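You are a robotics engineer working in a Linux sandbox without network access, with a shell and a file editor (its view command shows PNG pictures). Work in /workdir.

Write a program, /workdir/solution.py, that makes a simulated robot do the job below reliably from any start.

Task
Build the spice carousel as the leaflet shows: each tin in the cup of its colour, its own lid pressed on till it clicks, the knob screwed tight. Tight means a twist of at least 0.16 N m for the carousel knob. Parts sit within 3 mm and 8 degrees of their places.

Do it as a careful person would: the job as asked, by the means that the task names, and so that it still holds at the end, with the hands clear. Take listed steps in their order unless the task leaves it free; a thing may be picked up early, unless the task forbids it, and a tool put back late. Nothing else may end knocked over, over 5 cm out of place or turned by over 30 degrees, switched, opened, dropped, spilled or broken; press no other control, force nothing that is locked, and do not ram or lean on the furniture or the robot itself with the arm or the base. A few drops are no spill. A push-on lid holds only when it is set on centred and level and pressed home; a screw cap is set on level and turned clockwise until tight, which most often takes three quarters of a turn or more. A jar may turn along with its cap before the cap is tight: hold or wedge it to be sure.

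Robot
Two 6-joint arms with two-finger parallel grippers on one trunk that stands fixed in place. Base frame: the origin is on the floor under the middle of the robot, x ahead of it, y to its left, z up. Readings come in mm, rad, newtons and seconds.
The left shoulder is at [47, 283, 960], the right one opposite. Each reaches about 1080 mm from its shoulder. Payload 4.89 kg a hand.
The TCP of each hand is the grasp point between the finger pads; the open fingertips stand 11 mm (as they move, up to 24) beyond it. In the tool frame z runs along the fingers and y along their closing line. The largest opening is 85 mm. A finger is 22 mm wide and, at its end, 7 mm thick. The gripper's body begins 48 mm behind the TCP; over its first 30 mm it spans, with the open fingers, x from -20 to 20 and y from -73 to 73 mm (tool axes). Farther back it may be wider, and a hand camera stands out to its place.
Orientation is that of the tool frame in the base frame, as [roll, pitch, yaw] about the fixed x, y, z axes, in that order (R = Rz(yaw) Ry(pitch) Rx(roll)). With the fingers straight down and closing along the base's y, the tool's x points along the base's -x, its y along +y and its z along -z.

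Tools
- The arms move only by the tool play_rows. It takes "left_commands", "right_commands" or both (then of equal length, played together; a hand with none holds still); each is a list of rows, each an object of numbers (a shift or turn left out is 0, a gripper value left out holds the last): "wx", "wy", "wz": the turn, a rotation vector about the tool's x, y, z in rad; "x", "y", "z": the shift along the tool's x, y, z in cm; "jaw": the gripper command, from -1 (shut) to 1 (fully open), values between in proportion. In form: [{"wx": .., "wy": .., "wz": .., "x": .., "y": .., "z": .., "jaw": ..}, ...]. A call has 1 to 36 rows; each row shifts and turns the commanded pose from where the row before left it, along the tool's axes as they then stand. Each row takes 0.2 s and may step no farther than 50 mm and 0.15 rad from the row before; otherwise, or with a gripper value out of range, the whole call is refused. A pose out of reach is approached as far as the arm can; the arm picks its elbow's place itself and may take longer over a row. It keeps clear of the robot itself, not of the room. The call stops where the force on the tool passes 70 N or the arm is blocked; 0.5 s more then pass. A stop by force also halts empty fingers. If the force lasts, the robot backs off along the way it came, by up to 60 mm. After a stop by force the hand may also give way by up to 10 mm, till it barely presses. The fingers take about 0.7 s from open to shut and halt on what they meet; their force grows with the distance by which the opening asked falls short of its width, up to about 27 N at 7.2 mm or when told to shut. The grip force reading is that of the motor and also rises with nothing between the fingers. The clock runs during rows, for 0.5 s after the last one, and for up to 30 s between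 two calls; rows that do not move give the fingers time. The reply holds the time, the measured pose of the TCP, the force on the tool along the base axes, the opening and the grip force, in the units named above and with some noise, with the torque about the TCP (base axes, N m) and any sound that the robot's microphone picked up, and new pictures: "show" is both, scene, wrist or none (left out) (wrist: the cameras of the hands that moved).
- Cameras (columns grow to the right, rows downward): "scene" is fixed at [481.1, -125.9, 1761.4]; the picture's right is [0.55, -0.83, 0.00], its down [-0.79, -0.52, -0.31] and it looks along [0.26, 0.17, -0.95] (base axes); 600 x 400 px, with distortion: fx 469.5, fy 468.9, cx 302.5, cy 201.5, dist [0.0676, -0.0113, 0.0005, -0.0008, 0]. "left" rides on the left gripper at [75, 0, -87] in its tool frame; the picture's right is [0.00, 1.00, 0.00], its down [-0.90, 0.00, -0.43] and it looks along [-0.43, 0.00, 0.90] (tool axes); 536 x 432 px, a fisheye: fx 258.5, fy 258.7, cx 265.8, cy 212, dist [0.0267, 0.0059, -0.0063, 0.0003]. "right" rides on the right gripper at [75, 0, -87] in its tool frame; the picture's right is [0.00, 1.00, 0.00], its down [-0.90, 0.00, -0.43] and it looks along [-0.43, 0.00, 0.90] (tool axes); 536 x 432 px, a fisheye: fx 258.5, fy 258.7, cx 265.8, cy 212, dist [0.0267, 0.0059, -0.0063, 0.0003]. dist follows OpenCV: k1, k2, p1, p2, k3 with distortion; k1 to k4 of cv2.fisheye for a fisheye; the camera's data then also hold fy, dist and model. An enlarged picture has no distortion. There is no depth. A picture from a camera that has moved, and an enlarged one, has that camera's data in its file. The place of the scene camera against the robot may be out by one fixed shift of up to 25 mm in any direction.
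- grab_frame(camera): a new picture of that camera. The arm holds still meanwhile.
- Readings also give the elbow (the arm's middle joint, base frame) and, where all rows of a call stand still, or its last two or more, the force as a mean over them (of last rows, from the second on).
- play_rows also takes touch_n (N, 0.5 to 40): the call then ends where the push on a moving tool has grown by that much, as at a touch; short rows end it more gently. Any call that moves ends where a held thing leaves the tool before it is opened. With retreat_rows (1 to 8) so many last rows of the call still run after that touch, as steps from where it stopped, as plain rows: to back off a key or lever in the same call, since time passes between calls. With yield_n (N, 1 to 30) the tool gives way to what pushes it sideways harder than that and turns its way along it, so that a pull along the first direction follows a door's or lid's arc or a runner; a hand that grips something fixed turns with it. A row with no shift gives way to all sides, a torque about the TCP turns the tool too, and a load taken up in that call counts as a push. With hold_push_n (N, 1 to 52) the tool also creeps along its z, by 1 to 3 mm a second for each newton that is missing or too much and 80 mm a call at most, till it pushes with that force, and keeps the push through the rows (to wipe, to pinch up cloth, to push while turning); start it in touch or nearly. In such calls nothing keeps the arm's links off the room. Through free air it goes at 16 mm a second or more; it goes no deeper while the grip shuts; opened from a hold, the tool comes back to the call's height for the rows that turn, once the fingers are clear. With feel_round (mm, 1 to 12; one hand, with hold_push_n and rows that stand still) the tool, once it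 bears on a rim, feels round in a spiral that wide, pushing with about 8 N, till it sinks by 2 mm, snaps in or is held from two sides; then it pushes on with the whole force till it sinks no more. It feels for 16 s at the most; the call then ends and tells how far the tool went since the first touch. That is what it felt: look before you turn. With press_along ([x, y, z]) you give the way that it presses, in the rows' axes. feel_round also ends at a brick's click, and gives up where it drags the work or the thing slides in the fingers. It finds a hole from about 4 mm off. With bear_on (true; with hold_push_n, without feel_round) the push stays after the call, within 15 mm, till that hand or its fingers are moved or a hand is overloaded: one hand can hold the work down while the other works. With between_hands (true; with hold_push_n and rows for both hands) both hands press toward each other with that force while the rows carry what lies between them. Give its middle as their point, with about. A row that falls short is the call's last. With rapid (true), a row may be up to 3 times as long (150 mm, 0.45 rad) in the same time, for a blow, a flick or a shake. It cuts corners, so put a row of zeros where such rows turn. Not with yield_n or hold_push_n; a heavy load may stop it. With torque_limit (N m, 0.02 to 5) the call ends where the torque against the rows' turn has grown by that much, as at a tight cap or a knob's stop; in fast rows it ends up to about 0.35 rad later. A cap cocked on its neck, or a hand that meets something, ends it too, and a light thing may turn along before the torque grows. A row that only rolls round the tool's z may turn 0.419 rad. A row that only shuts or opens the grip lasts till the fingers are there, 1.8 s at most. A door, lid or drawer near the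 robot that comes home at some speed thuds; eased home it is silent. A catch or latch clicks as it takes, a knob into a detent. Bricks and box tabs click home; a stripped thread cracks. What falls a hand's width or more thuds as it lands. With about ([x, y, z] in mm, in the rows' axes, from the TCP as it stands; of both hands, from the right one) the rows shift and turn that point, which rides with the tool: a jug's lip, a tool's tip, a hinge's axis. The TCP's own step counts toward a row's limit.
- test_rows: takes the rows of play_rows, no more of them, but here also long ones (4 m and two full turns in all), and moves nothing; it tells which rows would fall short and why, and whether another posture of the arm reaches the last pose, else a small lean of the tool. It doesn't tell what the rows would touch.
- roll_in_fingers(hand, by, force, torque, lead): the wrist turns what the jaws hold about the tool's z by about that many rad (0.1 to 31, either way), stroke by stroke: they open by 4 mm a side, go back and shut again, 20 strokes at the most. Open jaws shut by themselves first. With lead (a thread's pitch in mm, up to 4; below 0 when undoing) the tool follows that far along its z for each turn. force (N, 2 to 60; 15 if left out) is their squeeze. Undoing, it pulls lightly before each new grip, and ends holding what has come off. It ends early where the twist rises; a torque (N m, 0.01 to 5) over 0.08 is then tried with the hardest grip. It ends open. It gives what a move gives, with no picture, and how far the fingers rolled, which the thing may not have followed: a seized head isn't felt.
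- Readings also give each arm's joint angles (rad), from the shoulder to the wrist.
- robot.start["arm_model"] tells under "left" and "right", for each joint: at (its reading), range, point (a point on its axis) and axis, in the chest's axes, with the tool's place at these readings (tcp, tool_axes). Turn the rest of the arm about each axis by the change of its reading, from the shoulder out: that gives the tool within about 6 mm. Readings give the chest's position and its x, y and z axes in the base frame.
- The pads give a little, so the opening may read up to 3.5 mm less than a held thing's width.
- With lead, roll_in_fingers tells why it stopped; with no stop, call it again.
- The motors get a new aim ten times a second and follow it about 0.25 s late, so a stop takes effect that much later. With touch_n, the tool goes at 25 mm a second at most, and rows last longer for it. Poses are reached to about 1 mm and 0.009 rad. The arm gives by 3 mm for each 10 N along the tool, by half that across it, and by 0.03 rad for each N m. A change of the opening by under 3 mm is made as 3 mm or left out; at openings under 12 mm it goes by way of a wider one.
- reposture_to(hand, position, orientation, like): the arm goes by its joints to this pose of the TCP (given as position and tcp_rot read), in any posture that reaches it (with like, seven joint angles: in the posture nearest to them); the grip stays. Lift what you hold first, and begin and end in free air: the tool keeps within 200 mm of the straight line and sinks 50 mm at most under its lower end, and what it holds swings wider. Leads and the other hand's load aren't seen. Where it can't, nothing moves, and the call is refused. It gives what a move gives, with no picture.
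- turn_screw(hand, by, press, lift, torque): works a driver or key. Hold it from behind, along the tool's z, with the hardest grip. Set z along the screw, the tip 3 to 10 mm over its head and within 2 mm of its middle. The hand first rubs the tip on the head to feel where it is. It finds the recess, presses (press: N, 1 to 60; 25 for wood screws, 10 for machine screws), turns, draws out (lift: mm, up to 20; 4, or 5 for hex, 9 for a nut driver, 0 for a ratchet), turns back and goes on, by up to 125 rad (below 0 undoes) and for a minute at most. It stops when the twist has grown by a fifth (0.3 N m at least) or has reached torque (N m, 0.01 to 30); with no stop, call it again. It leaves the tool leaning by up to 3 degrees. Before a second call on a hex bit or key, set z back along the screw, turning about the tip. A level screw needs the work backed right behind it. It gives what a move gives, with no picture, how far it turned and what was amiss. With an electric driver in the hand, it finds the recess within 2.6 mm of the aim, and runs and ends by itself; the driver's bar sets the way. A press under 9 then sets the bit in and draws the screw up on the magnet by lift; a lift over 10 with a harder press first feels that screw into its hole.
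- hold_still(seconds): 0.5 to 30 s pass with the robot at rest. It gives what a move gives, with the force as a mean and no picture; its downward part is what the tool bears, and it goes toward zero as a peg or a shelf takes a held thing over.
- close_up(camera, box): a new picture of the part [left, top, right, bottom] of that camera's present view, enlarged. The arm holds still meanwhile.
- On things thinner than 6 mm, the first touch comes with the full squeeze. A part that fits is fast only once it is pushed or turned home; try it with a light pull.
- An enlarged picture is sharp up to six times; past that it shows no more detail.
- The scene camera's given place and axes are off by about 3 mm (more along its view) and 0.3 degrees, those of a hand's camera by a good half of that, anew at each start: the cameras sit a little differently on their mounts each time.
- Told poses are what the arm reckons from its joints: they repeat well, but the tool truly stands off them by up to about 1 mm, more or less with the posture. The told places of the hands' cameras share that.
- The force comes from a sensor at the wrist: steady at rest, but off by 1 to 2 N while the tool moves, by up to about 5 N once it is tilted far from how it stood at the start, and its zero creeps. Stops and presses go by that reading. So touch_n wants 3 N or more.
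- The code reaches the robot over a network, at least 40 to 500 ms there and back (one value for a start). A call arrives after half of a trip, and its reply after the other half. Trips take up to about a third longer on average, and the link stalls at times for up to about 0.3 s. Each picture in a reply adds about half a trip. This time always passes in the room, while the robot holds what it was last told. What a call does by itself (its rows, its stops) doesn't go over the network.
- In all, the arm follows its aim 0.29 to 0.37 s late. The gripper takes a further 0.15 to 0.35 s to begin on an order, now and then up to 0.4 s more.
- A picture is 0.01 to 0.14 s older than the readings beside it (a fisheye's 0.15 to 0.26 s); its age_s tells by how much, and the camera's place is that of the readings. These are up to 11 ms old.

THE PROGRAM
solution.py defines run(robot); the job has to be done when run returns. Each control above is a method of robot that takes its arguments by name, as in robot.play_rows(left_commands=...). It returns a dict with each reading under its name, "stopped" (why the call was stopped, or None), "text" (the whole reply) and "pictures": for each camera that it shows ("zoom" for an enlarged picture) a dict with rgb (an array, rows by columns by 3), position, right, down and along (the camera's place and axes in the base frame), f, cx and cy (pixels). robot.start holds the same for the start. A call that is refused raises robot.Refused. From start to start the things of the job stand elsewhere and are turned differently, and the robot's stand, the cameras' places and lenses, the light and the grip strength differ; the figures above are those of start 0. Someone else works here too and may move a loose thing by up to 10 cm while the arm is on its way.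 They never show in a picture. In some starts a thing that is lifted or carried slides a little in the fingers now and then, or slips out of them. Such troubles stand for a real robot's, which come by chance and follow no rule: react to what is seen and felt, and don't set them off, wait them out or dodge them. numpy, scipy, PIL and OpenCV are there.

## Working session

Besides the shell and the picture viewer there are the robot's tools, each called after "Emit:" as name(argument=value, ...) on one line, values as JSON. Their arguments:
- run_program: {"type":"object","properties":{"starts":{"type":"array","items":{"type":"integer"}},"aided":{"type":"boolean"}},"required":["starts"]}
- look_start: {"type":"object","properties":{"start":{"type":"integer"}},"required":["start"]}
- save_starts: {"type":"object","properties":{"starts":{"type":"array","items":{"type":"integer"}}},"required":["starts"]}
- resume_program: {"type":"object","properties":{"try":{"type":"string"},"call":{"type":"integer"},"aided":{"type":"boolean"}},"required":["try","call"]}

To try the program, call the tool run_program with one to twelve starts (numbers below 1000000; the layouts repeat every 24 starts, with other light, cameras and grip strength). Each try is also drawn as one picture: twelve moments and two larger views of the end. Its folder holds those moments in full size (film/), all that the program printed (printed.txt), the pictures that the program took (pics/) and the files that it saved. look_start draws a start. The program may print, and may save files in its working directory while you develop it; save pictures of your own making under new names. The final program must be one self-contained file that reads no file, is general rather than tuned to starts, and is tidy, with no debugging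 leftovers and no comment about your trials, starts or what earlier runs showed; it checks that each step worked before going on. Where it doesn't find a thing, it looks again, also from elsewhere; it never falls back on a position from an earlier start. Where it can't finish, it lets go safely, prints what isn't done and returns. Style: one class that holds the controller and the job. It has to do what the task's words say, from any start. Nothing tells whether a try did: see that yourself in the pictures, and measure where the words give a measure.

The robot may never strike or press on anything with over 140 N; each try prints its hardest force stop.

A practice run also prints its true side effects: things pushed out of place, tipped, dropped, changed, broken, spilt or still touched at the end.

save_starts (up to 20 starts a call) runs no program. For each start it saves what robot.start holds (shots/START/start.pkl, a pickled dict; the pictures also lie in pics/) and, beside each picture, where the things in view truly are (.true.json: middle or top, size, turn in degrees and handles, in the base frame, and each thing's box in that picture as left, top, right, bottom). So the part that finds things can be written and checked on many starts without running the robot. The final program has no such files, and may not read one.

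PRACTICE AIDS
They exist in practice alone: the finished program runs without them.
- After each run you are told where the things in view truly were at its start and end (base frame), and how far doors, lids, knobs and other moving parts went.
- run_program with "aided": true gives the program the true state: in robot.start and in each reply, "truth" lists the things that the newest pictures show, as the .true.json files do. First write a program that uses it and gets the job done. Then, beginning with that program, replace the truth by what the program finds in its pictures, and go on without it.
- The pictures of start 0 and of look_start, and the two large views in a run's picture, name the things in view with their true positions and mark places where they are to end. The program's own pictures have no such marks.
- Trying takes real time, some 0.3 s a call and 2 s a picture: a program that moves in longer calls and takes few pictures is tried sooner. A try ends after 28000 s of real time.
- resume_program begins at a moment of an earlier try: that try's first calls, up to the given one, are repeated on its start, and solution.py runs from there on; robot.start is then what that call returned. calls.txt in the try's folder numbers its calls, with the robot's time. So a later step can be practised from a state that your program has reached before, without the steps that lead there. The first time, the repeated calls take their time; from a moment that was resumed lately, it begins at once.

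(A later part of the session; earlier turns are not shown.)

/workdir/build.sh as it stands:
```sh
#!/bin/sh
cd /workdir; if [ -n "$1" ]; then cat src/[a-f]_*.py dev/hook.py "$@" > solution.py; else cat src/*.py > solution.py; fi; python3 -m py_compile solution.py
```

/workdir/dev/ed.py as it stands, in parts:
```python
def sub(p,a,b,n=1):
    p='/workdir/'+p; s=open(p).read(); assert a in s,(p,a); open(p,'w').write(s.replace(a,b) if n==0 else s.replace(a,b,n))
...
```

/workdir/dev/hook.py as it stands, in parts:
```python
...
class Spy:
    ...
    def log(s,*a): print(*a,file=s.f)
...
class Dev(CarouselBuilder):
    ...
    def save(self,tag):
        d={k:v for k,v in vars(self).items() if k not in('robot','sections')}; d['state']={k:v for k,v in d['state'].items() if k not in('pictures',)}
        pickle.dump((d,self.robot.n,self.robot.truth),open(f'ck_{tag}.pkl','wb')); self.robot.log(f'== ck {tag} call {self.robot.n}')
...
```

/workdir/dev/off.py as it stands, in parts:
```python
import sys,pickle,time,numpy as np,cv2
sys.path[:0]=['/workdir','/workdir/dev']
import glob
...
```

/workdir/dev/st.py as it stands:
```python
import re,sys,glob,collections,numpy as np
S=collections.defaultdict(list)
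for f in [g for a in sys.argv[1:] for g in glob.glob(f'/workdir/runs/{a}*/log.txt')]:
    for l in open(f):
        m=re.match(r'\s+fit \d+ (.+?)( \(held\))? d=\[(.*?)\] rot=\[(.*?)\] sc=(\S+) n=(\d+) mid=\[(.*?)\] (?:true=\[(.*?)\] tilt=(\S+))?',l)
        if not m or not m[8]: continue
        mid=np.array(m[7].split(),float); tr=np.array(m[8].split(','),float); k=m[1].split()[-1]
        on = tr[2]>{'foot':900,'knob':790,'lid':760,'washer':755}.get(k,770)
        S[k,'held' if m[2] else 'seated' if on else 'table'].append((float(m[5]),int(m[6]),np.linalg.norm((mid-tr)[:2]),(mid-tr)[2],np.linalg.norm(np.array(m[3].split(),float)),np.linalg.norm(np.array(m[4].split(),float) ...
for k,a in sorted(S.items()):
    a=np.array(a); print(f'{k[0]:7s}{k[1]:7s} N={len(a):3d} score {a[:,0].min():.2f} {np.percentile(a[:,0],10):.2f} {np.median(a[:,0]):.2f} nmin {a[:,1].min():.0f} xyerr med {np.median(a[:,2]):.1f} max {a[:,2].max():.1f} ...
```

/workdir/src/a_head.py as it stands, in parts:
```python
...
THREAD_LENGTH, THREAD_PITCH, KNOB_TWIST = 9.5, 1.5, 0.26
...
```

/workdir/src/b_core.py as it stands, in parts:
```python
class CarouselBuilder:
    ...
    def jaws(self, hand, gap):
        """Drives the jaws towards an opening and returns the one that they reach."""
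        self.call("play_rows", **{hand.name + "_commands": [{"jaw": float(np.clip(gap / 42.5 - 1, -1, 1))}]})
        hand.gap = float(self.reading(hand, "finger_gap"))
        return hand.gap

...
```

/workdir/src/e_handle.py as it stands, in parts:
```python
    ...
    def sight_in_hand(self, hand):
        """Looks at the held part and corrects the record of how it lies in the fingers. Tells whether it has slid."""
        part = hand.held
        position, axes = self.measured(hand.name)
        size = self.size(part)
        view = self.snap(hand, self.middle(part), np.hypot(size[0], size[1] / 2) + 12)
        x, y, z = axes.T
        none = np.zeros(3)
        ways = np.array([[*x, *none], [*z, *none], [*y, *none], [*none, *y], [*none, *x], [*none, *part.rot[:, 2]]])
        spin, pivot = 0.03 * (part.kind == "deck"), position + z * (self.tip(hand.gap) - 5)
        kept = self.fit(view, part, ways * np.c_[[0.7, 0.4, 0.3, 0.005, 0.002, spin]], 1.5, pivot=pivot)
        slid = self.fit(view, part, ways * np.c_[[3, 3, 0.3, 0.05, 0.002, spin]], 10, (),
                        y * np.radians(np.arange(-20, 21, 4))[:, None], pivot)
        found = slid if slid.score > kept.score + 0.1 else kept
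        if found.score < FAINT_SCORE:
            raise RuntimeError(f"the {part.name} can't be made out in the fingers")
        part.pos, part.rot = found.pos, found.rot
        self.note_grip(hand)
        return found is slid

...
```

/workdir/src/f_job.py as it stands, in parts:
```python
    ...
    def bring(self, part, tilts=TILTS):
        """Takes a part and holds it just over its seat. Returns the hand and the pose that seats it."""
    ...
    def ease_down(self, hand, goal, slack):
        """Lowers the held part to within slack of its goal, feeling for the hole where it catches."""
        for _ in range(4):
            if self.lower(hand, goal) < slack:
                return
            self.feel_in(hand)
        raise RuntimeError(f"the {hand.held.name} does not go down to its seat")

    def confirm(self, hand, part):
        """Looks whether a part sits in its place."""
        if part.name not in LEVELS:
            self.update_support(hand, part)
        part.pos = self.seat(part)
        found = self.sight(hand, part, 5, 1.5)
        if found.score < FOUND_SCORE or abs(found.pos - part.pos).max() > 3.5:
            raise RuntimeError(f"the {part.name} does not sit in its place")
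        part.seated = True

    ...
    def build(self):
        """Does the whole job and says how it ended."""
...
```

```bash
cd /workdir; for s in 48 49 50 56; do echo == $s; grep -n -B7 "MISHAP" runs/021_start$s/log.txt | cut -c1-230 | head -34; grep "survey" runs/021_start$s/log.txt | cut -c1-330 | head -4; done
```

```text
== 48
87-  fit 81 herb deck d=[-0.3  0.2  1.1] rot=[ 0.  0. -0.] sc=1.04 n=722 mid=[775.8  32.  782.5] true=[775.0, 32.0, 782.0] tilt=0
88-== ck purple_tin call 81
89-  plan purple tin ('right', [678, -74, 795, 40, 8], [810, 52, 828, 40, 8], 2.5) 0.3
90-  plan purple tin ('right', [678, -74, 795, 40, 8], [810, 52, 828, 40, 8], 2.5) 0.3
91-  #82 170.6 play r n=1  p=[768.6, 33.8, 933.1] F=[-0.7, -0.7, 0.6] T=[0.09, -0.06, 0.08] gap=70.7  | 
92-  #83 173.5 play r n=11  p=[678.6, -74.7, 826.8] F=[-0.1, 0.1, 1.3] T=[-0.02, -0.02, 0.0] gap=70.7  | 
93-  fit 84 purple tin d=[-0.5  7.1 -0. ] rot=[0. 0. 0.] sc=0.08 n=177 mid=[679.5 -64.9 765.2] true=[711.0, -36.0, 766.0] tilt=0
94:!! MISHAP RuntimeError: the purple tin is not where it was seen
--
290-  #248 444.5 play l n=4  p=[812.7, 10.3, 914.9] F=[-0.1, 0.4, 0.0] T=[-0.07, -0.02, 0.0] gap=42.9  | 
291-  #249 446.2 play l n=5 {'touch_n': 7.0} p=[812.7, 10.7, 898.4] F=[0.0, 0.4, 0.4] T=[-0.04, 0.01, 0.01] gap=42.9  | 
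292-  #250 448.1 play l n=6 {'touch_n': 5.0} p=[813.0, 10.7, 894.5] F=[0.1, 0.3, 1.8] T=[-0.03, -0.03, 0.01] gap=42.9 stopped in row 6 (left hand): TOUCH | 
293-  #251 449.4 play l n=1  p=[813.0, 10.7, 894.5] F=[0.2, 0.6, 0.6] T=[-0.08, 0.02, 0.01] gap=58.9  | 
294-  #252 450.7 play l n=3  p=[813.0, 10.5, 937.2] F=[0.5, 0.2, -0.1] T=[-0.02, 0.07, -0.01] gap=58.9  | 
295-  fit 253 spice deck d=[0.4 0.9 0.5] rot=[ 0.   0.  -0.6] sc=0.84 n=653 mid=[775.4  33.  861.9] true=[775.0, 32.0, 862.0] tilt=3
296-  fit 254 orange tin d=[ 0.5 -3.7  0.1] rot=[0. 0. 0.] sc=1.01 n=246 mid=[812.4   8.5 876.5] true=[812.0, 10.0, 876.0] tilt=3
297:!! MISHAP RuntimeError: the orange tin does not sit in its place
--
317-  #283 522.4 play r n=15  p=[470.2, -399.9, 1037.8] F=[-0.2, 0.4, 0.7] T=[-0.04, -0.05, -0.02] gap=85.1  | 
318-  #284 526.7 play l n=18  p=[699.0, 24.5, 1069.8] F=[-0.1, 0.6, 1.3] T=[-0.08, -0.02, 0.0] gap=85.1  | 
319-  #286 528.9 play l n=7  p=[799.3, 150.2, 1070.4] F=[-0.2, 0.0, -0.2] T=[0.01, -0.03, 0.01] gap=85.1  | 
320-  #288 531.2 play l n=7  p=[699.4, 274.6, 1070.3] F=[0.5, -0.1, 0.9] T=[0.03, 0.05, 0.0] gap=85.1  | 
321-  #290 533.5 play l n=7  p=[800.2, 399.8, 1069.9] F=[-0.3, 0.1, 0.0] T=[0.01, -0.04, 0.01] gap=85.1  | 
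322-  #292 535.9 play l n=7  p=[700.1, 524.2, 1070.7] F=[-0.2, -0.2, 0.6] T=[0.04, -0.03, 0.0] gap=85.1  | 
323-  survey 293 table=739.4 cpu=13 missing=['orange tin'] 
324:!! MISHAP RuntimeError: the orange tin is nowhere to be seen
--
342-  #320 609.7 play r n=15  p=[469.8, -399.5, 1038.2] F=[0.5, 0.2, 0.6] T=[-0.01, 0.04, 0.0] gap=85.1  | 
343-  #321 614.0 play l n=18  p=[699.2, 24.5, 1070.3] F=[0.1, 0.0, 0.5] T=[0.0, 0.02, 0.0] gap=85.1  | 
344-  #323 616.3 play l n=7  p=[800.2, 149.3, 1069.9] F=[-0.3, -0.2, -0.5] T=[0.03, -0.05, 0.01] gap=85.1  | 
345-  #325 618.7 play l n=7  p=[699.7, 274.8, 1070.2] F=[0.9, 0.0, 0.3] T=[0.01, 0.11, -0.01] gap=85.1  | 
346-  #327 621.0 play l n=7  p=[799.9, 399.6, 1069.0] F=[0.1, 0.2, 0.1] T=[-0.03, 0.01, 0.0] gap=85.1  | 
347-  #329 623.2 play l n=7  p=[699.6, 524.8, 1069.7] F=[0.3, 0.2, 0.8] T=[-0.02, 0.03, 0.0] gap=85.1  | 
348-  survey 330 table=739.4 cpu=12 missing=['orange tin'] 
  survey 25 table=739.4 cpu=15 missing=[] spice deck:1.03/2 red lid:1.00/1 herb deck:1.00/2 orange tin:0.97/2 green lid:0.97/2 spacer:0.97/2 yellow tin:0.96/1 orange lid:0.96/1 green tin:0.95/2 red tin:0.95/2 washer:0.94/0 purple tin:0.94/2 teal tin:0.89/1 knob:0.86/2 foot:0.82/2
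  survey 104 table=739.4 cpu=12 missing=[] spice deck:1.06/2 orange tin:0.97/1 green tin:0.96/1 spacer:0.96/2 red lid:0.96/1 yellow tin:0.96/1 red tin:0.94/2 purple tin:0.93/2 orange lid:0.91/1 green lid:0.91/1 teal tin:0.90/1 knob:0.81/2
  survey 275 table=739.4 cpu=20 missing=['orange tin'] red lid:0.95/1 yellow tin:0.93/2 orange lid:0.91/0 knob:0.83/1
  survey 293 table=739.4 cpu=13 missing=['orange tin'] 
== 49
57-  #56 132.0 play r n=3 {'hold_push_n': 5.0, 'feel_round': 3.0, 'press_along': [0.7039899809802566, 0.0011311178737346134, 0.7102090025138892]} p=[782.9, 11.5, 905.5] F=[3.6, -0.5, 2.1] T=[0.08, 0.12, 0.16] gap=30.9 stopped in r
58-  #57 133.4 play r n=25 {'touch_n': 7.0} p=[783.2, 11.7, 905.3] F=[2.0, -1.0, 1.9] T=[0.12, 0.11, 0.18] gap=30.9 stopped in row 3 (right hand): TOUCH | 
59-  #58 150.8 play r n=3 {'hold_push_n': 5.0, 'feel_round': 3.0, 'press_along': [0.714563532652591, 0.00028496754533079843, 0.6995704943724739]} p=[783.4, 12.0, 905.2] F=[1.7, -1.4, 6.3] T=[0.09, 0.15, 0.15] gap=30.9  | the right
60-  #59 152.2 play r n=25 {'touch_n': 7.0} p=[783.3, 12.6, 905.3] F=[0.9, -1.2, 0.5] T=[0.12, 0.2, 0.18] gap=30.9 stopped in row 3 (right hand): TOUCH | 
61-  #60 158.1 play r n=3 {'hold_push_n': 5.0, 'feel_round': 3.0, 'press_along': [0.7166590256282779, 0.0039004289214288126, 0.6974128100628465]} p=[783.4, 11.9, 895.6] F=[1.2, -0.4, 1.7] T=[0.09, 0.23, 0.14] gap=30.9 stopped in r
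62-  #61 159.4 play r n=23 {'touch_n': 7.0} p=[783.4, 11.9, 895.4] F=[1.7, -0.6, 1.4] T=[0.12, 0.24, 0.19] gap=30.9 stopped in row 3 (right hand): TOUCH | 
63-  #62 176.9 play r n=3 {'hold_push_n': 5.0, 'feel_round': 3.0, 'press_along': [0.7166590256282779, -0.00111075391685167, 0.6974228324418863]} p=[783.9, 13.2, 895.8] F=[2.4, -4.8, 4.4] T=[0.08, 0.13, 0.16] gap=30.9  | the right 
64:!! MISHAP RuntimeError: the washer does not go down to its seat
  survey 25 table=739.7 cpu=22 missing=[] red lid:1.04/2 green lid:1.02/2 spice deck:1.01/2 orange lid:1.01/1 herb deck:0.99/1 washer:0.98/1 orange tin:0.97/1 teal tin:0.97/0 green tin:0.97/0 red tin:0.96/1 purple tin:0.94/1 spacer:0.91/1 yellow tin:0.91/0 foot:0.86/2 knob:0.89/2
  survey 90 table=739.7 cpu=17 missing=[] red lid:1.05/2 spice deck:1.03/1 orange lid:1.02/1 herb deck:1.01/0 washer:1.00/1 orange tin:0.99/1 green lid:0.98/2 green tin:0.98/1 red tin:0.96/1 teal tin:0.96/0 spacer:0.96/1 purple tin:0.91/1 yellow tin:0.91/1 knob:0.92/1 foot:0.76/2
== 50
67-  #63 141.9 play r n=22  p=[923.5, -109.7, 831.8] F=[1.3, 0.1, 1.8] T=[0.03, 0.28, -0.05] gap=50.3  | 
68-  fit 64 herb deck d=[0.8 1.  1. ] rot=[ 0.   0.  -1.3] sc=1.03 n=906 mid=[ 929.8 -112.   755.3] true=[930.0, -113.0, 755.0] tilt=0
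69-  #65 143.6 play r n=2  p=[924.7, -108.8, 831.8] F=[1.1, 0.3, 1.4] T=[-0.01, 0.22, -0.05] gap=50.3  | 
70-  #66 146.6 play r n=11 {'touch_n': 7.0} p=[924.7, -108.9, 785.8] F=[2.3, 0.1, 1.8] T=[0.03, 0.39, -0.1] gap=50.3  | 
71-  #67 148.2 play r n=1  p=[924.6, -108.7, 786.5] F=[0.7, 0.1, 5.8] T=[-0.06, 0.53, -0.16] gap=25.2  | 
72-  #68 149.6 play r n=3  p=[924.2, -108.8, 797.5] F=[1.6, -0.2, 0.6] T=[0.05, 0.28, -0.06] gap=25.2  | 
73-  #69 151.2 play r n=11  p=[917.4, -103.7, 856.9] F=[2.4, 0.6, 1.7] T=[-0.03, 0.39, -0.13] gap=0.0 stopped in row 4 (right hand): the held thing left the tool | 
74:!! MISHAP RuntimeError: the herb deck slipped out of the fingers
  survey 25 table=739.3 cpu=19 missing=[] red lid:1.02/1 green lid:1.02/2 spice deck:1.00/1 orange lid:1.00/1 herb deck:0.99/1 washer:0.97/0 yellow tin:0.96/2 orange tin:0.96/1 teal tin:0.96/1 green tin:0.95/1 purple tin:0.93/2 red tin:0.92/2 spacer:0.90/2 foot:0.90/2 knob:0.84/1
  survey 89 table=739.3 cpu=14 missing=[] spice deck:1.03/1 green lid:1.03/2 herb deck:1.01/2 orange lid:1.00/2 orange tin:0.98/1 yellow tin:0.96/2 teal tin:0.96/2 spacer:0.95/2 red tin:0.95/2 green tin:0.95/1 purple tin:0.94/1 red lid:0.90/3 knob:0.85/1
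== 56
203-== ck spice_deck call 172
204-  plan spice deck ('left', [889, 216, 785, -30, 8], [788, -47, 892, -10, 8], 1.5) 0.1
205-  plan spice deck ('left', [889, 216, 785, -30, 8], [788, -47, 892, -10, 8], 1.5) 0.1
206-  #173 342.1 play l n=1  p=[469.9, 400.1, 1022.1] F=[0.1, -0.2, 0.1] T=[0.03, 0.02, 0.01] gap=50.3  | 
207-  #174 346.7 play r n=19  p=[468.4, -398.7, 1055.8] F=[1.2, 0.0, -0.9] T=[0.01, 0.19, -0.02] gap=35.7  | 
208-  #175 351.3 play l n=19  p=[888.2, 215.5, 831.4] F=[-0.2, -0.4, 0.8] T=[0.07, -0.01, 0.02] gap=50.3  | 
209-  fit 176 spice deck d=[-5.9  7.3  0.4] rot=[ 0.  0. 10.] sc=0.29 n=908 mid=[881.1 224.3 754.7] true=[866.0, 291.0, 755.0] tilt=0
210:!! MISHAP RuntimeError: the spice deck is not where it was seen
  survey 25 table=739.3 cpu=21 missing=[] herb deck:1.01/3 spice deck:1.01/2 red lid:1.00/3 green lid:1.00/3 orange lid:1.00/2 washer:0.98/2 yellow tin:0.97/2 spacer:0.96/2 purple tin:0.95/2 foot:0.94/3 red tin:0.94/2 orange tin:0.93/2 teal tin:0.93/2 green tin:0.88/1 knob:0.81/2
  survey 197 table=739.3 cpu=10 missing=[] spice deck:1.04/1 red lid:0.96/2 orange tin:0.95/1 red tin:0.95/2 yellow tin:0.93/2 orange lid:0.93/3 knob:0.78/2
```

```bash
cd /workdir && tail -32 runs/021_start49/log.txt | cut -c1-420; head -20 runs/021_start49/log.txt | cut -c1-260
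```

```text
  #359 788.9 play r n=1  p=[734.3, -150.6, 798.9] F=[0.9, -1.8, 1.6] T=[0.24, 0.25, 0.23] gap=47.9  | 
  #360 790.4 play r n=3  p=[734.2, -150.7, 843.5] F=[0.9, -1.4, 1.2] T=[0.2, 0.2, 0.17] gap=47.9  | 
  fit 361 knob d=[ 0.6 -0.1  0.9] rot=[0. 0. 0.] sc=1.22 n=155 mid=[ 744.2 -154.4  772.6] true=[744.0, -154.0, 772.0] tilt=0
  plan knob ('right', [744, -154, 805, 30, 0], [794, 14, 942, 30, 0], 2.4) 0.1
  #362 792.6 play r n=1  p=[734.1, -150.7, 843.4] F=[1.1, -1.5, 0.9] T=[0.21, 0.18, 0.18] gap=56.1  | 
  #363 797.3 play r n=19  p=[744.2, -154.4, 841.3] F=[0.1, 0.2, -0.3] T=[-0.02, -0.01, -0.02] gap=56.1  | 
  fit 364 knob d=[-0.7  0.3  0.4] rot=[0. 0. 0.] sc=1.30 n=143 mid=[ 743.5 -154.1  772.1] true=[744.0, -154.0, 772.0] tilt=0
  #365 799.1 play r n=2  p=[744.2, -154.4, 841.4] F=[0.5, 0.2, 0.1] T=[-0.02, 0.04, -0.02] gap=56.1  | 
  #366 801.8 play r n=9 {'touch_n': 7.0} p=[743.3, -153.9, 805.3] F=[0.1, 0.2, 0.0] T=[0.0, -0.01, -0.02] gap=56.1  | 
  #367 804.1 play r n=1  p=[743.2, -154.0, 804.5] F=[0.3, 0.2, 0.6] T=[-0.03, 0.01, -0.02] gap=31.6  | 
  #368 805.6 play r n=3  p=[743.1, -154.0, 816.6] F=[0.1, 0.1, -0.5] T=[0.0, -0.01, -0.02] gap=31.6  | 
  #369 809.0 play r n=12  p=[817.3, -27.5, 987.2] F=[0.0, -0.4, -0.4] T=[0.06, -0.02, 0.0] gap=31.6  | 
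  fit 370 spice deck d=[ 0.8 -1.3  0.5] rot=[0.  0.  1.1] sc=1.05 n=550 mid=[794.6  12.4 862.2] true=[795.0, 12.0, 862.0] tilt=0
  fit 371 knob (held) d=[ 0.2  0.2 -0.2] rot=[-0.   0.1  0. ] sc=1.22 n=122 mid=[817.7 -27.2 954.2] true=[818.0, -28.0, 955.0] tilt=0
  fit 371 knob (held) d=[-0.3 -0.2  0.9] rot=[ 0. -0. -0.] sc=1.22 n=122 mid=[817.1 -27.6 955.3] true=[818.0, -28.0, 955.0] tilt=0
  #372 812.2 play r n=5  p=[793.8, 12.1, 964.3] F=[0.2, -0.1, -0.3] T=[0.03, 0.0, -0.02] gap=31.6  | 
  fit 373 knob (held) d=[-0.3 -0.1 -0.3] rot=[-0.   0.1 -0. ] sc=1.16 n=123 mid=[794.2  12.3 931. ] true=[794.0, 12.0, 931.0] tilt=0
  fit 373 knob (held) d=[-0.8 -0.3  0.5] rot=[ 0. -0.  0.] sc=1.17 n=123 mid=[793.7  12.  931.8] true=[794.0, 12.0, 931.0] tilt=0
  #374 814.4 play r n=4  p=[793.8, 12.0, 964.3] F=[0.4, 0.0, -0.4] T=[0.02, 0.04, -0.01] gap=31.6  | 
  #375 816.2 play r n=5 {'touch_n': 7.0} p=[794.0, 13.1, 950.3] F=[0.2, 0.4, 0.9] T=[0.05, -0.02, 0.01] gap=31.6 stopped in row 5 (right hand): TOUCH | 
  #376 859.9 roll r n=0 {'hand': 'right', 'by': 12.0, 'force': 20.0, 'torque': 0.26, 'lead': 1.5} p=[794.6, 13.7, 948.5] F=[0.3, -0.1, -0.3] T=[0.02, 0.02, -0.02] gap=45.9  | fingers rolled: 12.008 strokes: 5
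  #377 914.8 roll r n=0 {'hand': 'right', 'by': 12.0, 'force': 20.0, 'torque': 0.26, 'lead': 1.5} p=[794.2, 13.4, 946.7] F=[0.5, 0.0, -0.6] T=[0.01, 0.04, -0.01] gap=46.9  | fingers rolled: 12.008 strokes: 5
  #378 969.1 roll r n=0 {'hand': 'right', 'by': 12.0, 'force': 20.0, 'torque': 0.26, 'lead': 1.5} p=[794.2, 13.4, 944.7] F=[0.3, 0.1, -0.5] T=[0.02, 0.01, -0.02] gap=45.9  | fingers rolled: 12.008 strokes: 5
  #379 994.5 roll r n=0 {'hand': 'right', 'by': 12.0, 'force': 20.0, 'torque': 0.26, 'lead': 1.5} p=[794.4, 13.2, 944.4] F=[0.4, -0.3, -0.6] T=[0.06, 0.05, -0.01] gap=46.9 the twist at the wrist rose to the torque asked for | fingers rolled: 1.414 strokes: 3 stopped: the twist at the wrist rose to the torque asked for
  #380 996.5 play r n=6  p=[794.9, 11.6, 941.7] F=[0.1, 0.2, -0.7] T=[-0.02, 0.01, -0.03] gap=46.9  | 
  #381 998.7 play r n=1  p=[794.0, 13.0, 941.9] F=[-1.2, 2.1, -0.3] T=[-0.02, -0.03, -0.03] gap=31.3  | 
  #382 1000.8 play r n=34 {'hold_push_n': 8.0, 'torque_limit': 0.26} p=[793.9, 13.1, 941.9] F=[0.5, 0.8, -0.1] T=[-0.02, 0.03, -0.31] gap=31.3 stopped in row 7 (right hand): the torque grew by the amount asked | 
  #383 1002.3 play r n=1  p=[793.9, 13.1, 941.9] F=[0.0, -0.2, -0.6] T=[0.05, -0.03, -0.02] gap=47.9  | 
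  #384 1003.8 play r n=3  p=[794.1, 13.2, 980.0] F=[0.3, -0.1, -1.0] T=[0.03, 0.02, -0.01] gap=47.9  | 
  fit 385 knob d=[-2.   0.2  1.5] rot=[0. 0. 0.] sc=1.10 n=144 mid=[792.6  12.6 910.2] true=[793.0, 12.0, 910.0] tilt=0
  #386 1009.4 play r n=21  p=[471.3, -401.0, 1066.3] F=[0.6, 0.5, -0.6] T=[-0.04, 0.06, -0.02] gap=47.6  | 
== ck end call 386
  #1 2.4 play l n=8  p=[469.3, 400.0, 1044.6] F=[0.2, 0.6, -0.1] T=[-0.08, 0.02, 0.01] gap=85.3  | 
  #2 4.7 play r n=7  p=[699.6, -99.8, 1070.1] F=[0.7, 0.2, 0.4] T=[-0.02, 0.09, 0.0] gap=85.3  | 
  cal right 0.93 [-0.1  0.9  0.2]
  #5 8.3 play r n=7  p=[799.9, -224.8, 1069.7] F=[0.1, 0.2, 0.0] T=[-0.03, 0.04, 0.0] gap=85.3  | 
  #7 11.0 play r n=7  p=[699.4, -350.2, 1070.0] F=[0.1, 0.1, 0.2] T=[0.01, 0.02, -0.02] gap=85.3  | 
  #9 14.5 play r n=11  p=[469.8, -399.2, 1068.4] F=[0.3, 0.5, -0.5] T=[-0.06, 0.05, -0.01] gap=85.3  | 
  #10 19.4 play l n=20  p=[799.2, 24.6, 1070.4] F=[0.4, 0.8, -0.6] T=[-0.11, 0.04, -0.01] gap=85.3  | 
  cal left 0.93 [ 0.4 -1.1 -3.4]
  #13 22.7 play l n=7  p=[699.9, 149.5, 1070.3] F=[-0.3, 0.3, 0.0] T=[-0.04, -0.07, -0.01] gap=85.3  | 
  #15 25.5 play l n=7  p=[800.2, 274.5, 1070.5] F=[0.2, 0.3, -1.0] T=[-0.04, -0.02, -0.01] gap=85.3  | 
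  #17 28.2 play l n=7  p=[699.7, 399.1, 1070.1] F=[0.2, 0.2, 0.0] T=[-0.04, 0.03, 0.0] gap=85.3  | 
  #19 30.9 play l n=7  p=[800.2, 524.2, 1070.6] F=[0.2, 0.6, -0.4] T=[-0.09, 0.01, -0.02] gap=85.3  | 
  #21 34.0 play l n=1  p=[800.2, 524.3, 1070.5] F=[0.2, 0.2, -0.9] T=[-0.03, 0.01, -0.01] gap=0.0  | 
  #22 39.1 play l n=21  p=[833.5, 124.8, 826.5] F=[0.5, 0.6, 0.6] T=[-0.08, 0.07, 0.01] gap=0.0  | 
  #23 42.1 play l n=11 {'touch_n': 7.0} p=[834.0, 124.6, 776.9] F=[0.0, 0.3, -0.1] T=[-0.05, 0.01, 0.02] gap=0.0  | 
  #24 45.5 play l n=36 {'touch_n': 4.0} p=[834.0, 124.7, 764.0] F=[-0.3, 0.5, 1.0] T=[-0.08, -0.03, 0.02] gap=0.0 stopped in row 13 (left hand): TOUCH | 
  #25 47.6 play l n=6  p=[833.4, 125.8, 933.8] F=[0.0, 0.5, 0.0] T=[-0.06, -0.01, -0.01] gap=0.0  | 
  survey 25 table=739.7 cpu=22 missing=[] red lid:1.04/2 green lid:1.02/2 spice deck:1.01/2 orange lid:1.01/1 herb deck:0.99/1 washer:0.98/1 orange tin:0.97/1 teal tin:0.97/0 green tin:0.97/0 red tin:0.96/1 purple tin:0.94/1 spacer:0.91/1 yellow tin:0.91/0 foo
== ck foot call 25
  plan foot ('left', [895, 13, 876, -30, 16], [786, 17, 876, -30, 16], 1.2) 0.1
```

```bash
cd /workdir && for s in 48 49 50 56; do ls -l --time-style=full-iso runs/021_start$s/ | awk '{print $7,$9}' | grep -E "ck_foot|ck_end|film.png|ck_washer|ck_knob|log.txt" | tr '\n' ' ' | sed 's/\.[0-9]* / /g'; echo; done; sed -n 40,72p runs/021_start49/log.txt | cut -c1-520; grep " plan " runs/021_start49/log.txt | awk '{s+=$NF} END {print s, NR}'
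```

```text
12:22:53 ck_end.pkl 11:55:54 ck_foot.pkl 11:57:02 ck_washer.pkl 00:00:00 film.png 12:22:53 log.txt 
12:34:43 ck_end.pkl 11:56:13 ck_foot.pkl 12:22:14 ck_knob.pkl 11:57:32 ck_washer.pkl 00:00:00 film.png 12:34:43 log.txt 
12:30:33 ck_end.pkl 11:56:08 ck_foot.pkl 12:17:11 ck_knob.pkl 11:57:20 ck_washer.pkl 00:00:00 film.png 12:30:33 log.txt 
12:27:02 ck_end.pkl 11:56:11 ck_foot.pkl 12:15:57 ck_knob.pkl 11:57:26 ck_washer.pkl 00:00:00 film.png 12:27:02 log.txt 
  #41 99.8 play r n=1  p=[469.7, -399.2, 1067.7] F=[-0.1, 0.3, 0.3] T=[-0.03, -0.04, 0.01] gap=55.1  | 
  #42 104.7 play l n=20  p=[469.7, 400.2, 1044.7] F=[0.4, 0.5, -0.1] T=[-0.07, 0.04, 0.0] gap=28.6  | 
  #43 108.8 play r n=16  p=[712.8, -99.4, 831.3] F=[0.5, -0.8, 1.3] T=[0.18, 0.19, 0.12] gap=55.1  | 
  fit 44 washer d=[ 1.1 -0.9  0.8] rot=[0. 0. 0.] sc=1.03 n=108 mid=[ 723.1 -105.9  745. ] true=[722.0, -106.0, 744.0] tilt=0
  #45 110.9 play r n=4  p=[714.6, -101.0, 824.4] F=[0.7, -1.2, 1.3] T=[0.2, 0.2, 0.13] gap=55.1  | 
  #46 114.3 play r n=13 {'touch_n': 7.0} p=[714.2, -100.6, 764.7] F=[0.7, -0.7, 1.2] T=[0.16, 0.17, 0.1] gap=55.1  | 
  #47 116.0 play r n=1  p=[714.1, -100.5, 764.8] F=[0.6, -0.7, 1.5] T=[0.17, 0.17, 0.09] gap=31.6  | 
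  #48 117.5 play r n=3  p=[714.4, -100.6, 776.9] F=[0.6, -0.8, 0.4] T=[0.15, 0.15, 0.08] gap=31.6  | 
  #49 120.6 play r n=11  p=[791.4, -34.6, 934.8] F=[0.7, -1.0, 0.0] T=[0.1, 0.14, 0.17] gap=31.6  | 
  fit 50 foot d=[ 0.6 -0.8  0.5] rot=[0. 0. 0.] sc=1.05 n=366 mid=[793.3  12.7 816.2] true=[793.0, 13.0, 816.0] tilt=0
  fit 51 washer (held) d=[1.1 0.1 0.4] rot=[ 0.  -0.2  0. ] sc=1.05 n=84 mid=[802.7 -32.5 914.6] true=[801.0, -33.0, 914.0] tilt=0
  fit 51 washer (held) d=[-0.7 -0.3  0.8] rot=[ 0.  -0.2 -0. ] sc=1.05 n=84 mid=[800.9 -32.9 914.9] true=[801.0, -33.0, 914.0] tilt=0
  #52 123.5 play r n=5  p=[782.0, 11.1, 923.4] F=[1.0, -0.9, 0.3] T=[0.09, 0.19, 0.15] gap=31.6  | 
  fit 53 washer (held) d=[ 2.5  0.5 -0.1] rot=[ 0.  -0.2  0. ] sc=1.00 n=83 mid=[795.8  13.4 903. ] true=[791.0, 12.0, 903.0] tilt=0
  fit 53 washer (held) d=[-1.9 -0.4  0.8] rot=[ 0. -0. -0.] sc=1.08 n=84 mid=[791.3  12.6 904. ] true=[791.0, 12.0, 903.0] tilt=0
  #54 125.7 play r n=4  p=[779.9, 10.5, 923.3] F=[1.3, -0.7, -0.2] T=[0.09, 0.18, 0.13] gap=31.6  | 
  #55 127.3 play r n=29 {'touch_n': 7.0} p=[779.4, 10.7, 915.7] F=[0.9, -1.1, -0.1] T=[0.11, 0.16, 0.16] gap=30.9 stopped in row 4 (right hand): TOUCH | 
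  #56 132.0 play r n=3 {'hold_push_n': 5.0, 'feel_round': 3.0, 'press_along': [0.7039899809802566, 0.0011311178737346134, 0.7102090025138892]} p=[782.9, 11.5, 905.5] F=[3.6, -0.5, 2.1] T=[0.08, 0.12, 0.16] gap=30.9 stopped in row 3 (right hand): it sank and bears again, or is held from two sides | the right tool went since the first touch: [3.4, 1.1, -5.9]
  #57 133.4 play r n=25 {'touch_n': 7.0} p=[783.2, 11.7, 905.3] F=[2.0, -1.0, 1.9] T=[0.12, 0.11, 0.18] gap=30.9 stopped in row 3 (right hand): TOUCH | 
  #58 150.8 play r n=3 {'hold_push_n': 5.0, 'feel_round': 3.0, 'press_along': [0.714563532652591, 0.00028496754533079843, 0.6995704943724739]} p=[783.4, 12.0, 905.2] F=[1.7, -1.4, 6.3] T=[0.09, 0.15, 0.15] gap=30.9  | the right tool went since the first touch: [0.8, 0.6, -0.2]
  #59 152.2 play r n=25 {'touch_n': 7.0} p=[783.3, 12.6, 905.3] F=[0.9, -1.2, 0.5] T=[0.12, 0.2, 0.18] gap=30.9 stopped in row 3 (right hand): TOUCH | 
  #60 158.1 play r n=3 {'hold_push_n': 5.0, 'feel_round': 3.0, 'press_along': [0.7166590256282779, 0.0039004289214288126, 0.6974128100628465]} p=[783.4, 11.9, 895.6] F=[1.2, -0.4, 1.7] T=[0.09, 0.23, 0.14] gap=30.9 stopped in row 3 (right hand): it sank and bears again, or is held from two sides | the right tool went since the first touch: [0.2, -0.7, -6.7]
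  #61 159.4 play r n=23 {'touch_n': 7.0} p=[783.4, 11.9, 895.4] F=[1.7, -0.6, 1.4] T=[0.12, 0.24, 0.19] gap=30.9 stopped in row 3 (right hand): TOUCH | 
  #62 176.9 play r n=3 {'hold_push_n': 5.0, 'feel_round': 3.0, 'press_along': [0.7166590256282779, -0.00111075391685167, 0.6974228324418863]} p=[783.9, 13.2, 895.8] F=[2.4, -4.8, 4.4] T=[0.08, 0.13, 0.16] gap=30.9  | the right tool went since the first touch: [0.6, 1.2, 0.1]
!! MISHAP RuntimeError: the washer does not go down to its seat
== ck mishap62 call 62
  #63 178.6 play r n=4  p=[783.7, 14.6, 932.3] F=[1.0, -1.0, 0.3] T=[0.1, 0.18, 0.15] gap=30.9  | 
  #64 181.7 play r n=11  p=[715.2, -102.1, 835.1] F=[0.5, -0.9, 0.9] T=[0.21, 0.19, 0.13] gap=30.9  | 
  fit 65 washer (held) d=[ 2.4 -1.3  0.9] rot=[-0. -0.  0.] sc=0.15 n=87 mid=[ 729.8 -110.5  815.8] true=[723.0, -107.0, 816.0] tilt=21
  fit 65 washer (held) d=[-3.4  2.1  2.1] rot=[-10.  -17.3  -0. ] sc=1.03 n=86 mid=[ 722.8 -106.4  816.7] true=[723.0, -107.0, 816.0] tilt=21
  #66 183.9 play r n=4  p=[722.0, -105.9, 834.8] F=[0.3, -0.2, 0.1] T=[0.07, 0.08, 0.02] gap=30.9  | 
  #67 187.7 play r n=15 {'touch_n': 7.0} p=[721.4, -104.7, 768.1] F=[-0.1, -0.1, 0.6] T=[0.05, 0.04, 0.05] gap=30.9  | 
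  #68 189.6 play r n=6 {'touch_n': 5.0} p=[721.5, -104.8, 766.1] F=[-0.4, 0.1, 1.8] T=[0.07, 0.06, 0.05] gap=30.9 stopped in row 6 (right hand): TOUCH | 
8.8 37
```

```bash
cd /workdir && cat dev/ed.py && cat > /tmp/e1.py <<'EOF'
import sys; sys.path.insert(0,'/workdir/dev')
from ed import *
sub('src/e_handle.py',"ways * np.c_[[0.7, 0.4, 0.3, 0.005, 0.002, spin]], 1.5, pivot=pivot)","ways * np.c_[[0.7, 0.5, 0.3, 0.005, 0.002, spin]], 0, pivot=pivot)")
sub('src/f_job.py',"abs(found.pos - part.pos).max() > 3.5","abs(found.pos - part.pos).max() > 5")
EOF
python3 /tmp/e1.py && cat > dev/r2.py <<'EOF'
class Quick(Dev):
    def screw_knob(self,knob):
        hand,goal=self.bring(knob,(0,)); self.ease_down(hand,goal,THREAD_LENGTH+3); hand.held=None; self.jaws(hand,48); knob.seated=True
    def survey(self):
        super().survey()
        if len(self.parts)<15:
            self.save('lost'); raise SystemExit('lost '+str([n for n in self.kit if n not in self.parts]))
def run(robot):
    import traceback
    b=Quick(Spy(robot))
    try: b.build(); b.save('end')
    except SystemExit as e: print(e)
    except Exception as e:
        print('CRASH',repr(e)); b.robot.log(traceback.format_exc())
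EOF
./build.sh dev/r2.py; python3 dev/st.py 021 | tail -20
```

```text
def sub(p,a,b,n=1):
    p='/workdir/'+p; s=open(p).read(); assert a in s,(p,a); open(p,'w').write(s.replace(a,b) if n==0 else s.replace(a,b,n))
def between(p,a,b,new):
    p='/workdir/'+p; s=open(p).read(); i=s.index(a); j=s.index(b,i+1) if b else len(s); open(p,'w').write(s[:i]+new+s[j:])
deck   held    N= 32 score 0.91 0.92 0.98 nmin 659 xyerr med 0.6 max 1.3 zerr -1.4 0.2 1.0 change 1.3 1.6 rot 0.5 0.9
deck   seated  N= 65 score 0.67 0.90 1.02 nmin 331 xyerr med 0.8 max 1.9 zerr -1.5 -0.3 0.9 change 1.6 2.6 rot 0.6 5.2
deck   table   N= 10 score 0.29 0.95 1.03 nmin 860 xyerr med 0.7 max 68.4 zerr -1.2 0.0 0.6 change 3.4 9.4 rot 2.6 10.0
foot   held    N=  8 score 0.96 0.96 1.04 nmin 444 xyerr med 0.9 max 1.8 zerr -0.5 0.6 1.5 change 1.9 2.1 rot 0.7 1.3
foot   table   N= 17 score 0.87 0.95 1.01 nmin 366 xyerr med 0.6 max 1.4 zerr -1.5 -0.2 0.5 change 2.0 2.8 rot 0.0 0.0
knob   held    N= 20 score 0.87 0.96 1.17 nmin 96 xyerr med 0.8 max 2.6 zerr -1.6 0.3 1.5 change 1.4 3.6 rot 0.9 2.8
knob   seated  N=  3 score 1.10 1.11 1.16 nmin 141 xyerr med 0.7 max 0.7 zerr -0.4 0.1 0.2 change 2.4 2.5 rot 0.0 0.0
knob   table   N= 11 score 1.18 1.19 1.24 nmin 109 xyerr med 0.7 max 2.1 zerr -0.2 0.0 0.6 change 2.3 2.8 rot 1.7 1.9
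lid    held    N= 24 score 0.73 0.83 0.94 nmin 74 xyerr med 0.7 max 2.0 zerr -6.7 -2.0 0.2 change 5.3 7.5 rot 21.5 22.7
lid    table   N= 10 score 1.07 1.07 1.10 nmin 106 xyerr med 1.0 max 2.2 zerr -0.6 -0.1 0.5 change 2.7 2.9 rot 0.0 0.0
spacer held    N= 16 score 0.96 1.07 1.12 nmin 96 xyerr med 0.9 max 5.4 zerr -5.3 -0.1 1.0 change 2.2 4.6 rot 0.4 3.1
spacer seated  N=  4 score 1.05 1.06 1.10 nmin 90 xyerr med 0.8 max 1.1 zerr -0.1 0.0 0.3 change 1.6 1.8 rot 0.0 0.0
spacer table   N=  4 score 1.10 1.11 1.12 nmin 119 xyerr med 0.9 max 2.0 zerr -0.8 -0.2 -0.1 change 2.3 2.3 rot 0.0 0.0
tin    held    N= 92 score 0.52 0.90 1.00 nmin 146 xyerr med 0.9 max 4.4 zerr -7.3 0.5 1.8 change 2.1 7.6 rot 0.4 3.9
tin    seated  N= 33 score 0.91 0.98 1.05 nmin 123 xyerr med 0.9 max 1.7 zerr -1.4 0.2 1.4 change 2.7 3.7 rot 0.0 0.0
tin    table   N= 24 score 0.08 0.98 1.01 nmin 162 xyerr med 0.8 max 42.7 zerr -0.8 0.0 0.5 change 2.6 7.1 rot 0.0 0.0
washer held    N= 22 score 0.15 0.80 0.98 nmin 79 xyerr med 1.6 max 11.0 zerr -5.6 -0.2 1.2 change 2.9 7.8 rot 0.8 20.0
washer seated  N=  4 score 0.98 0.99 1.00 nmin 85 xyerr med 0.7 max 1.2 zerr -0.1 0.6 1.3 change 1.2 1.2 rot 0.0 0.0
washer table   N=  6 score 1.02 1.02 1.06 nmin 107 xyerr med 1.0 max 2.1 zerr -0.1 0.8 1.0 change 2.0 2.3 rot 0.0 0.0
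```

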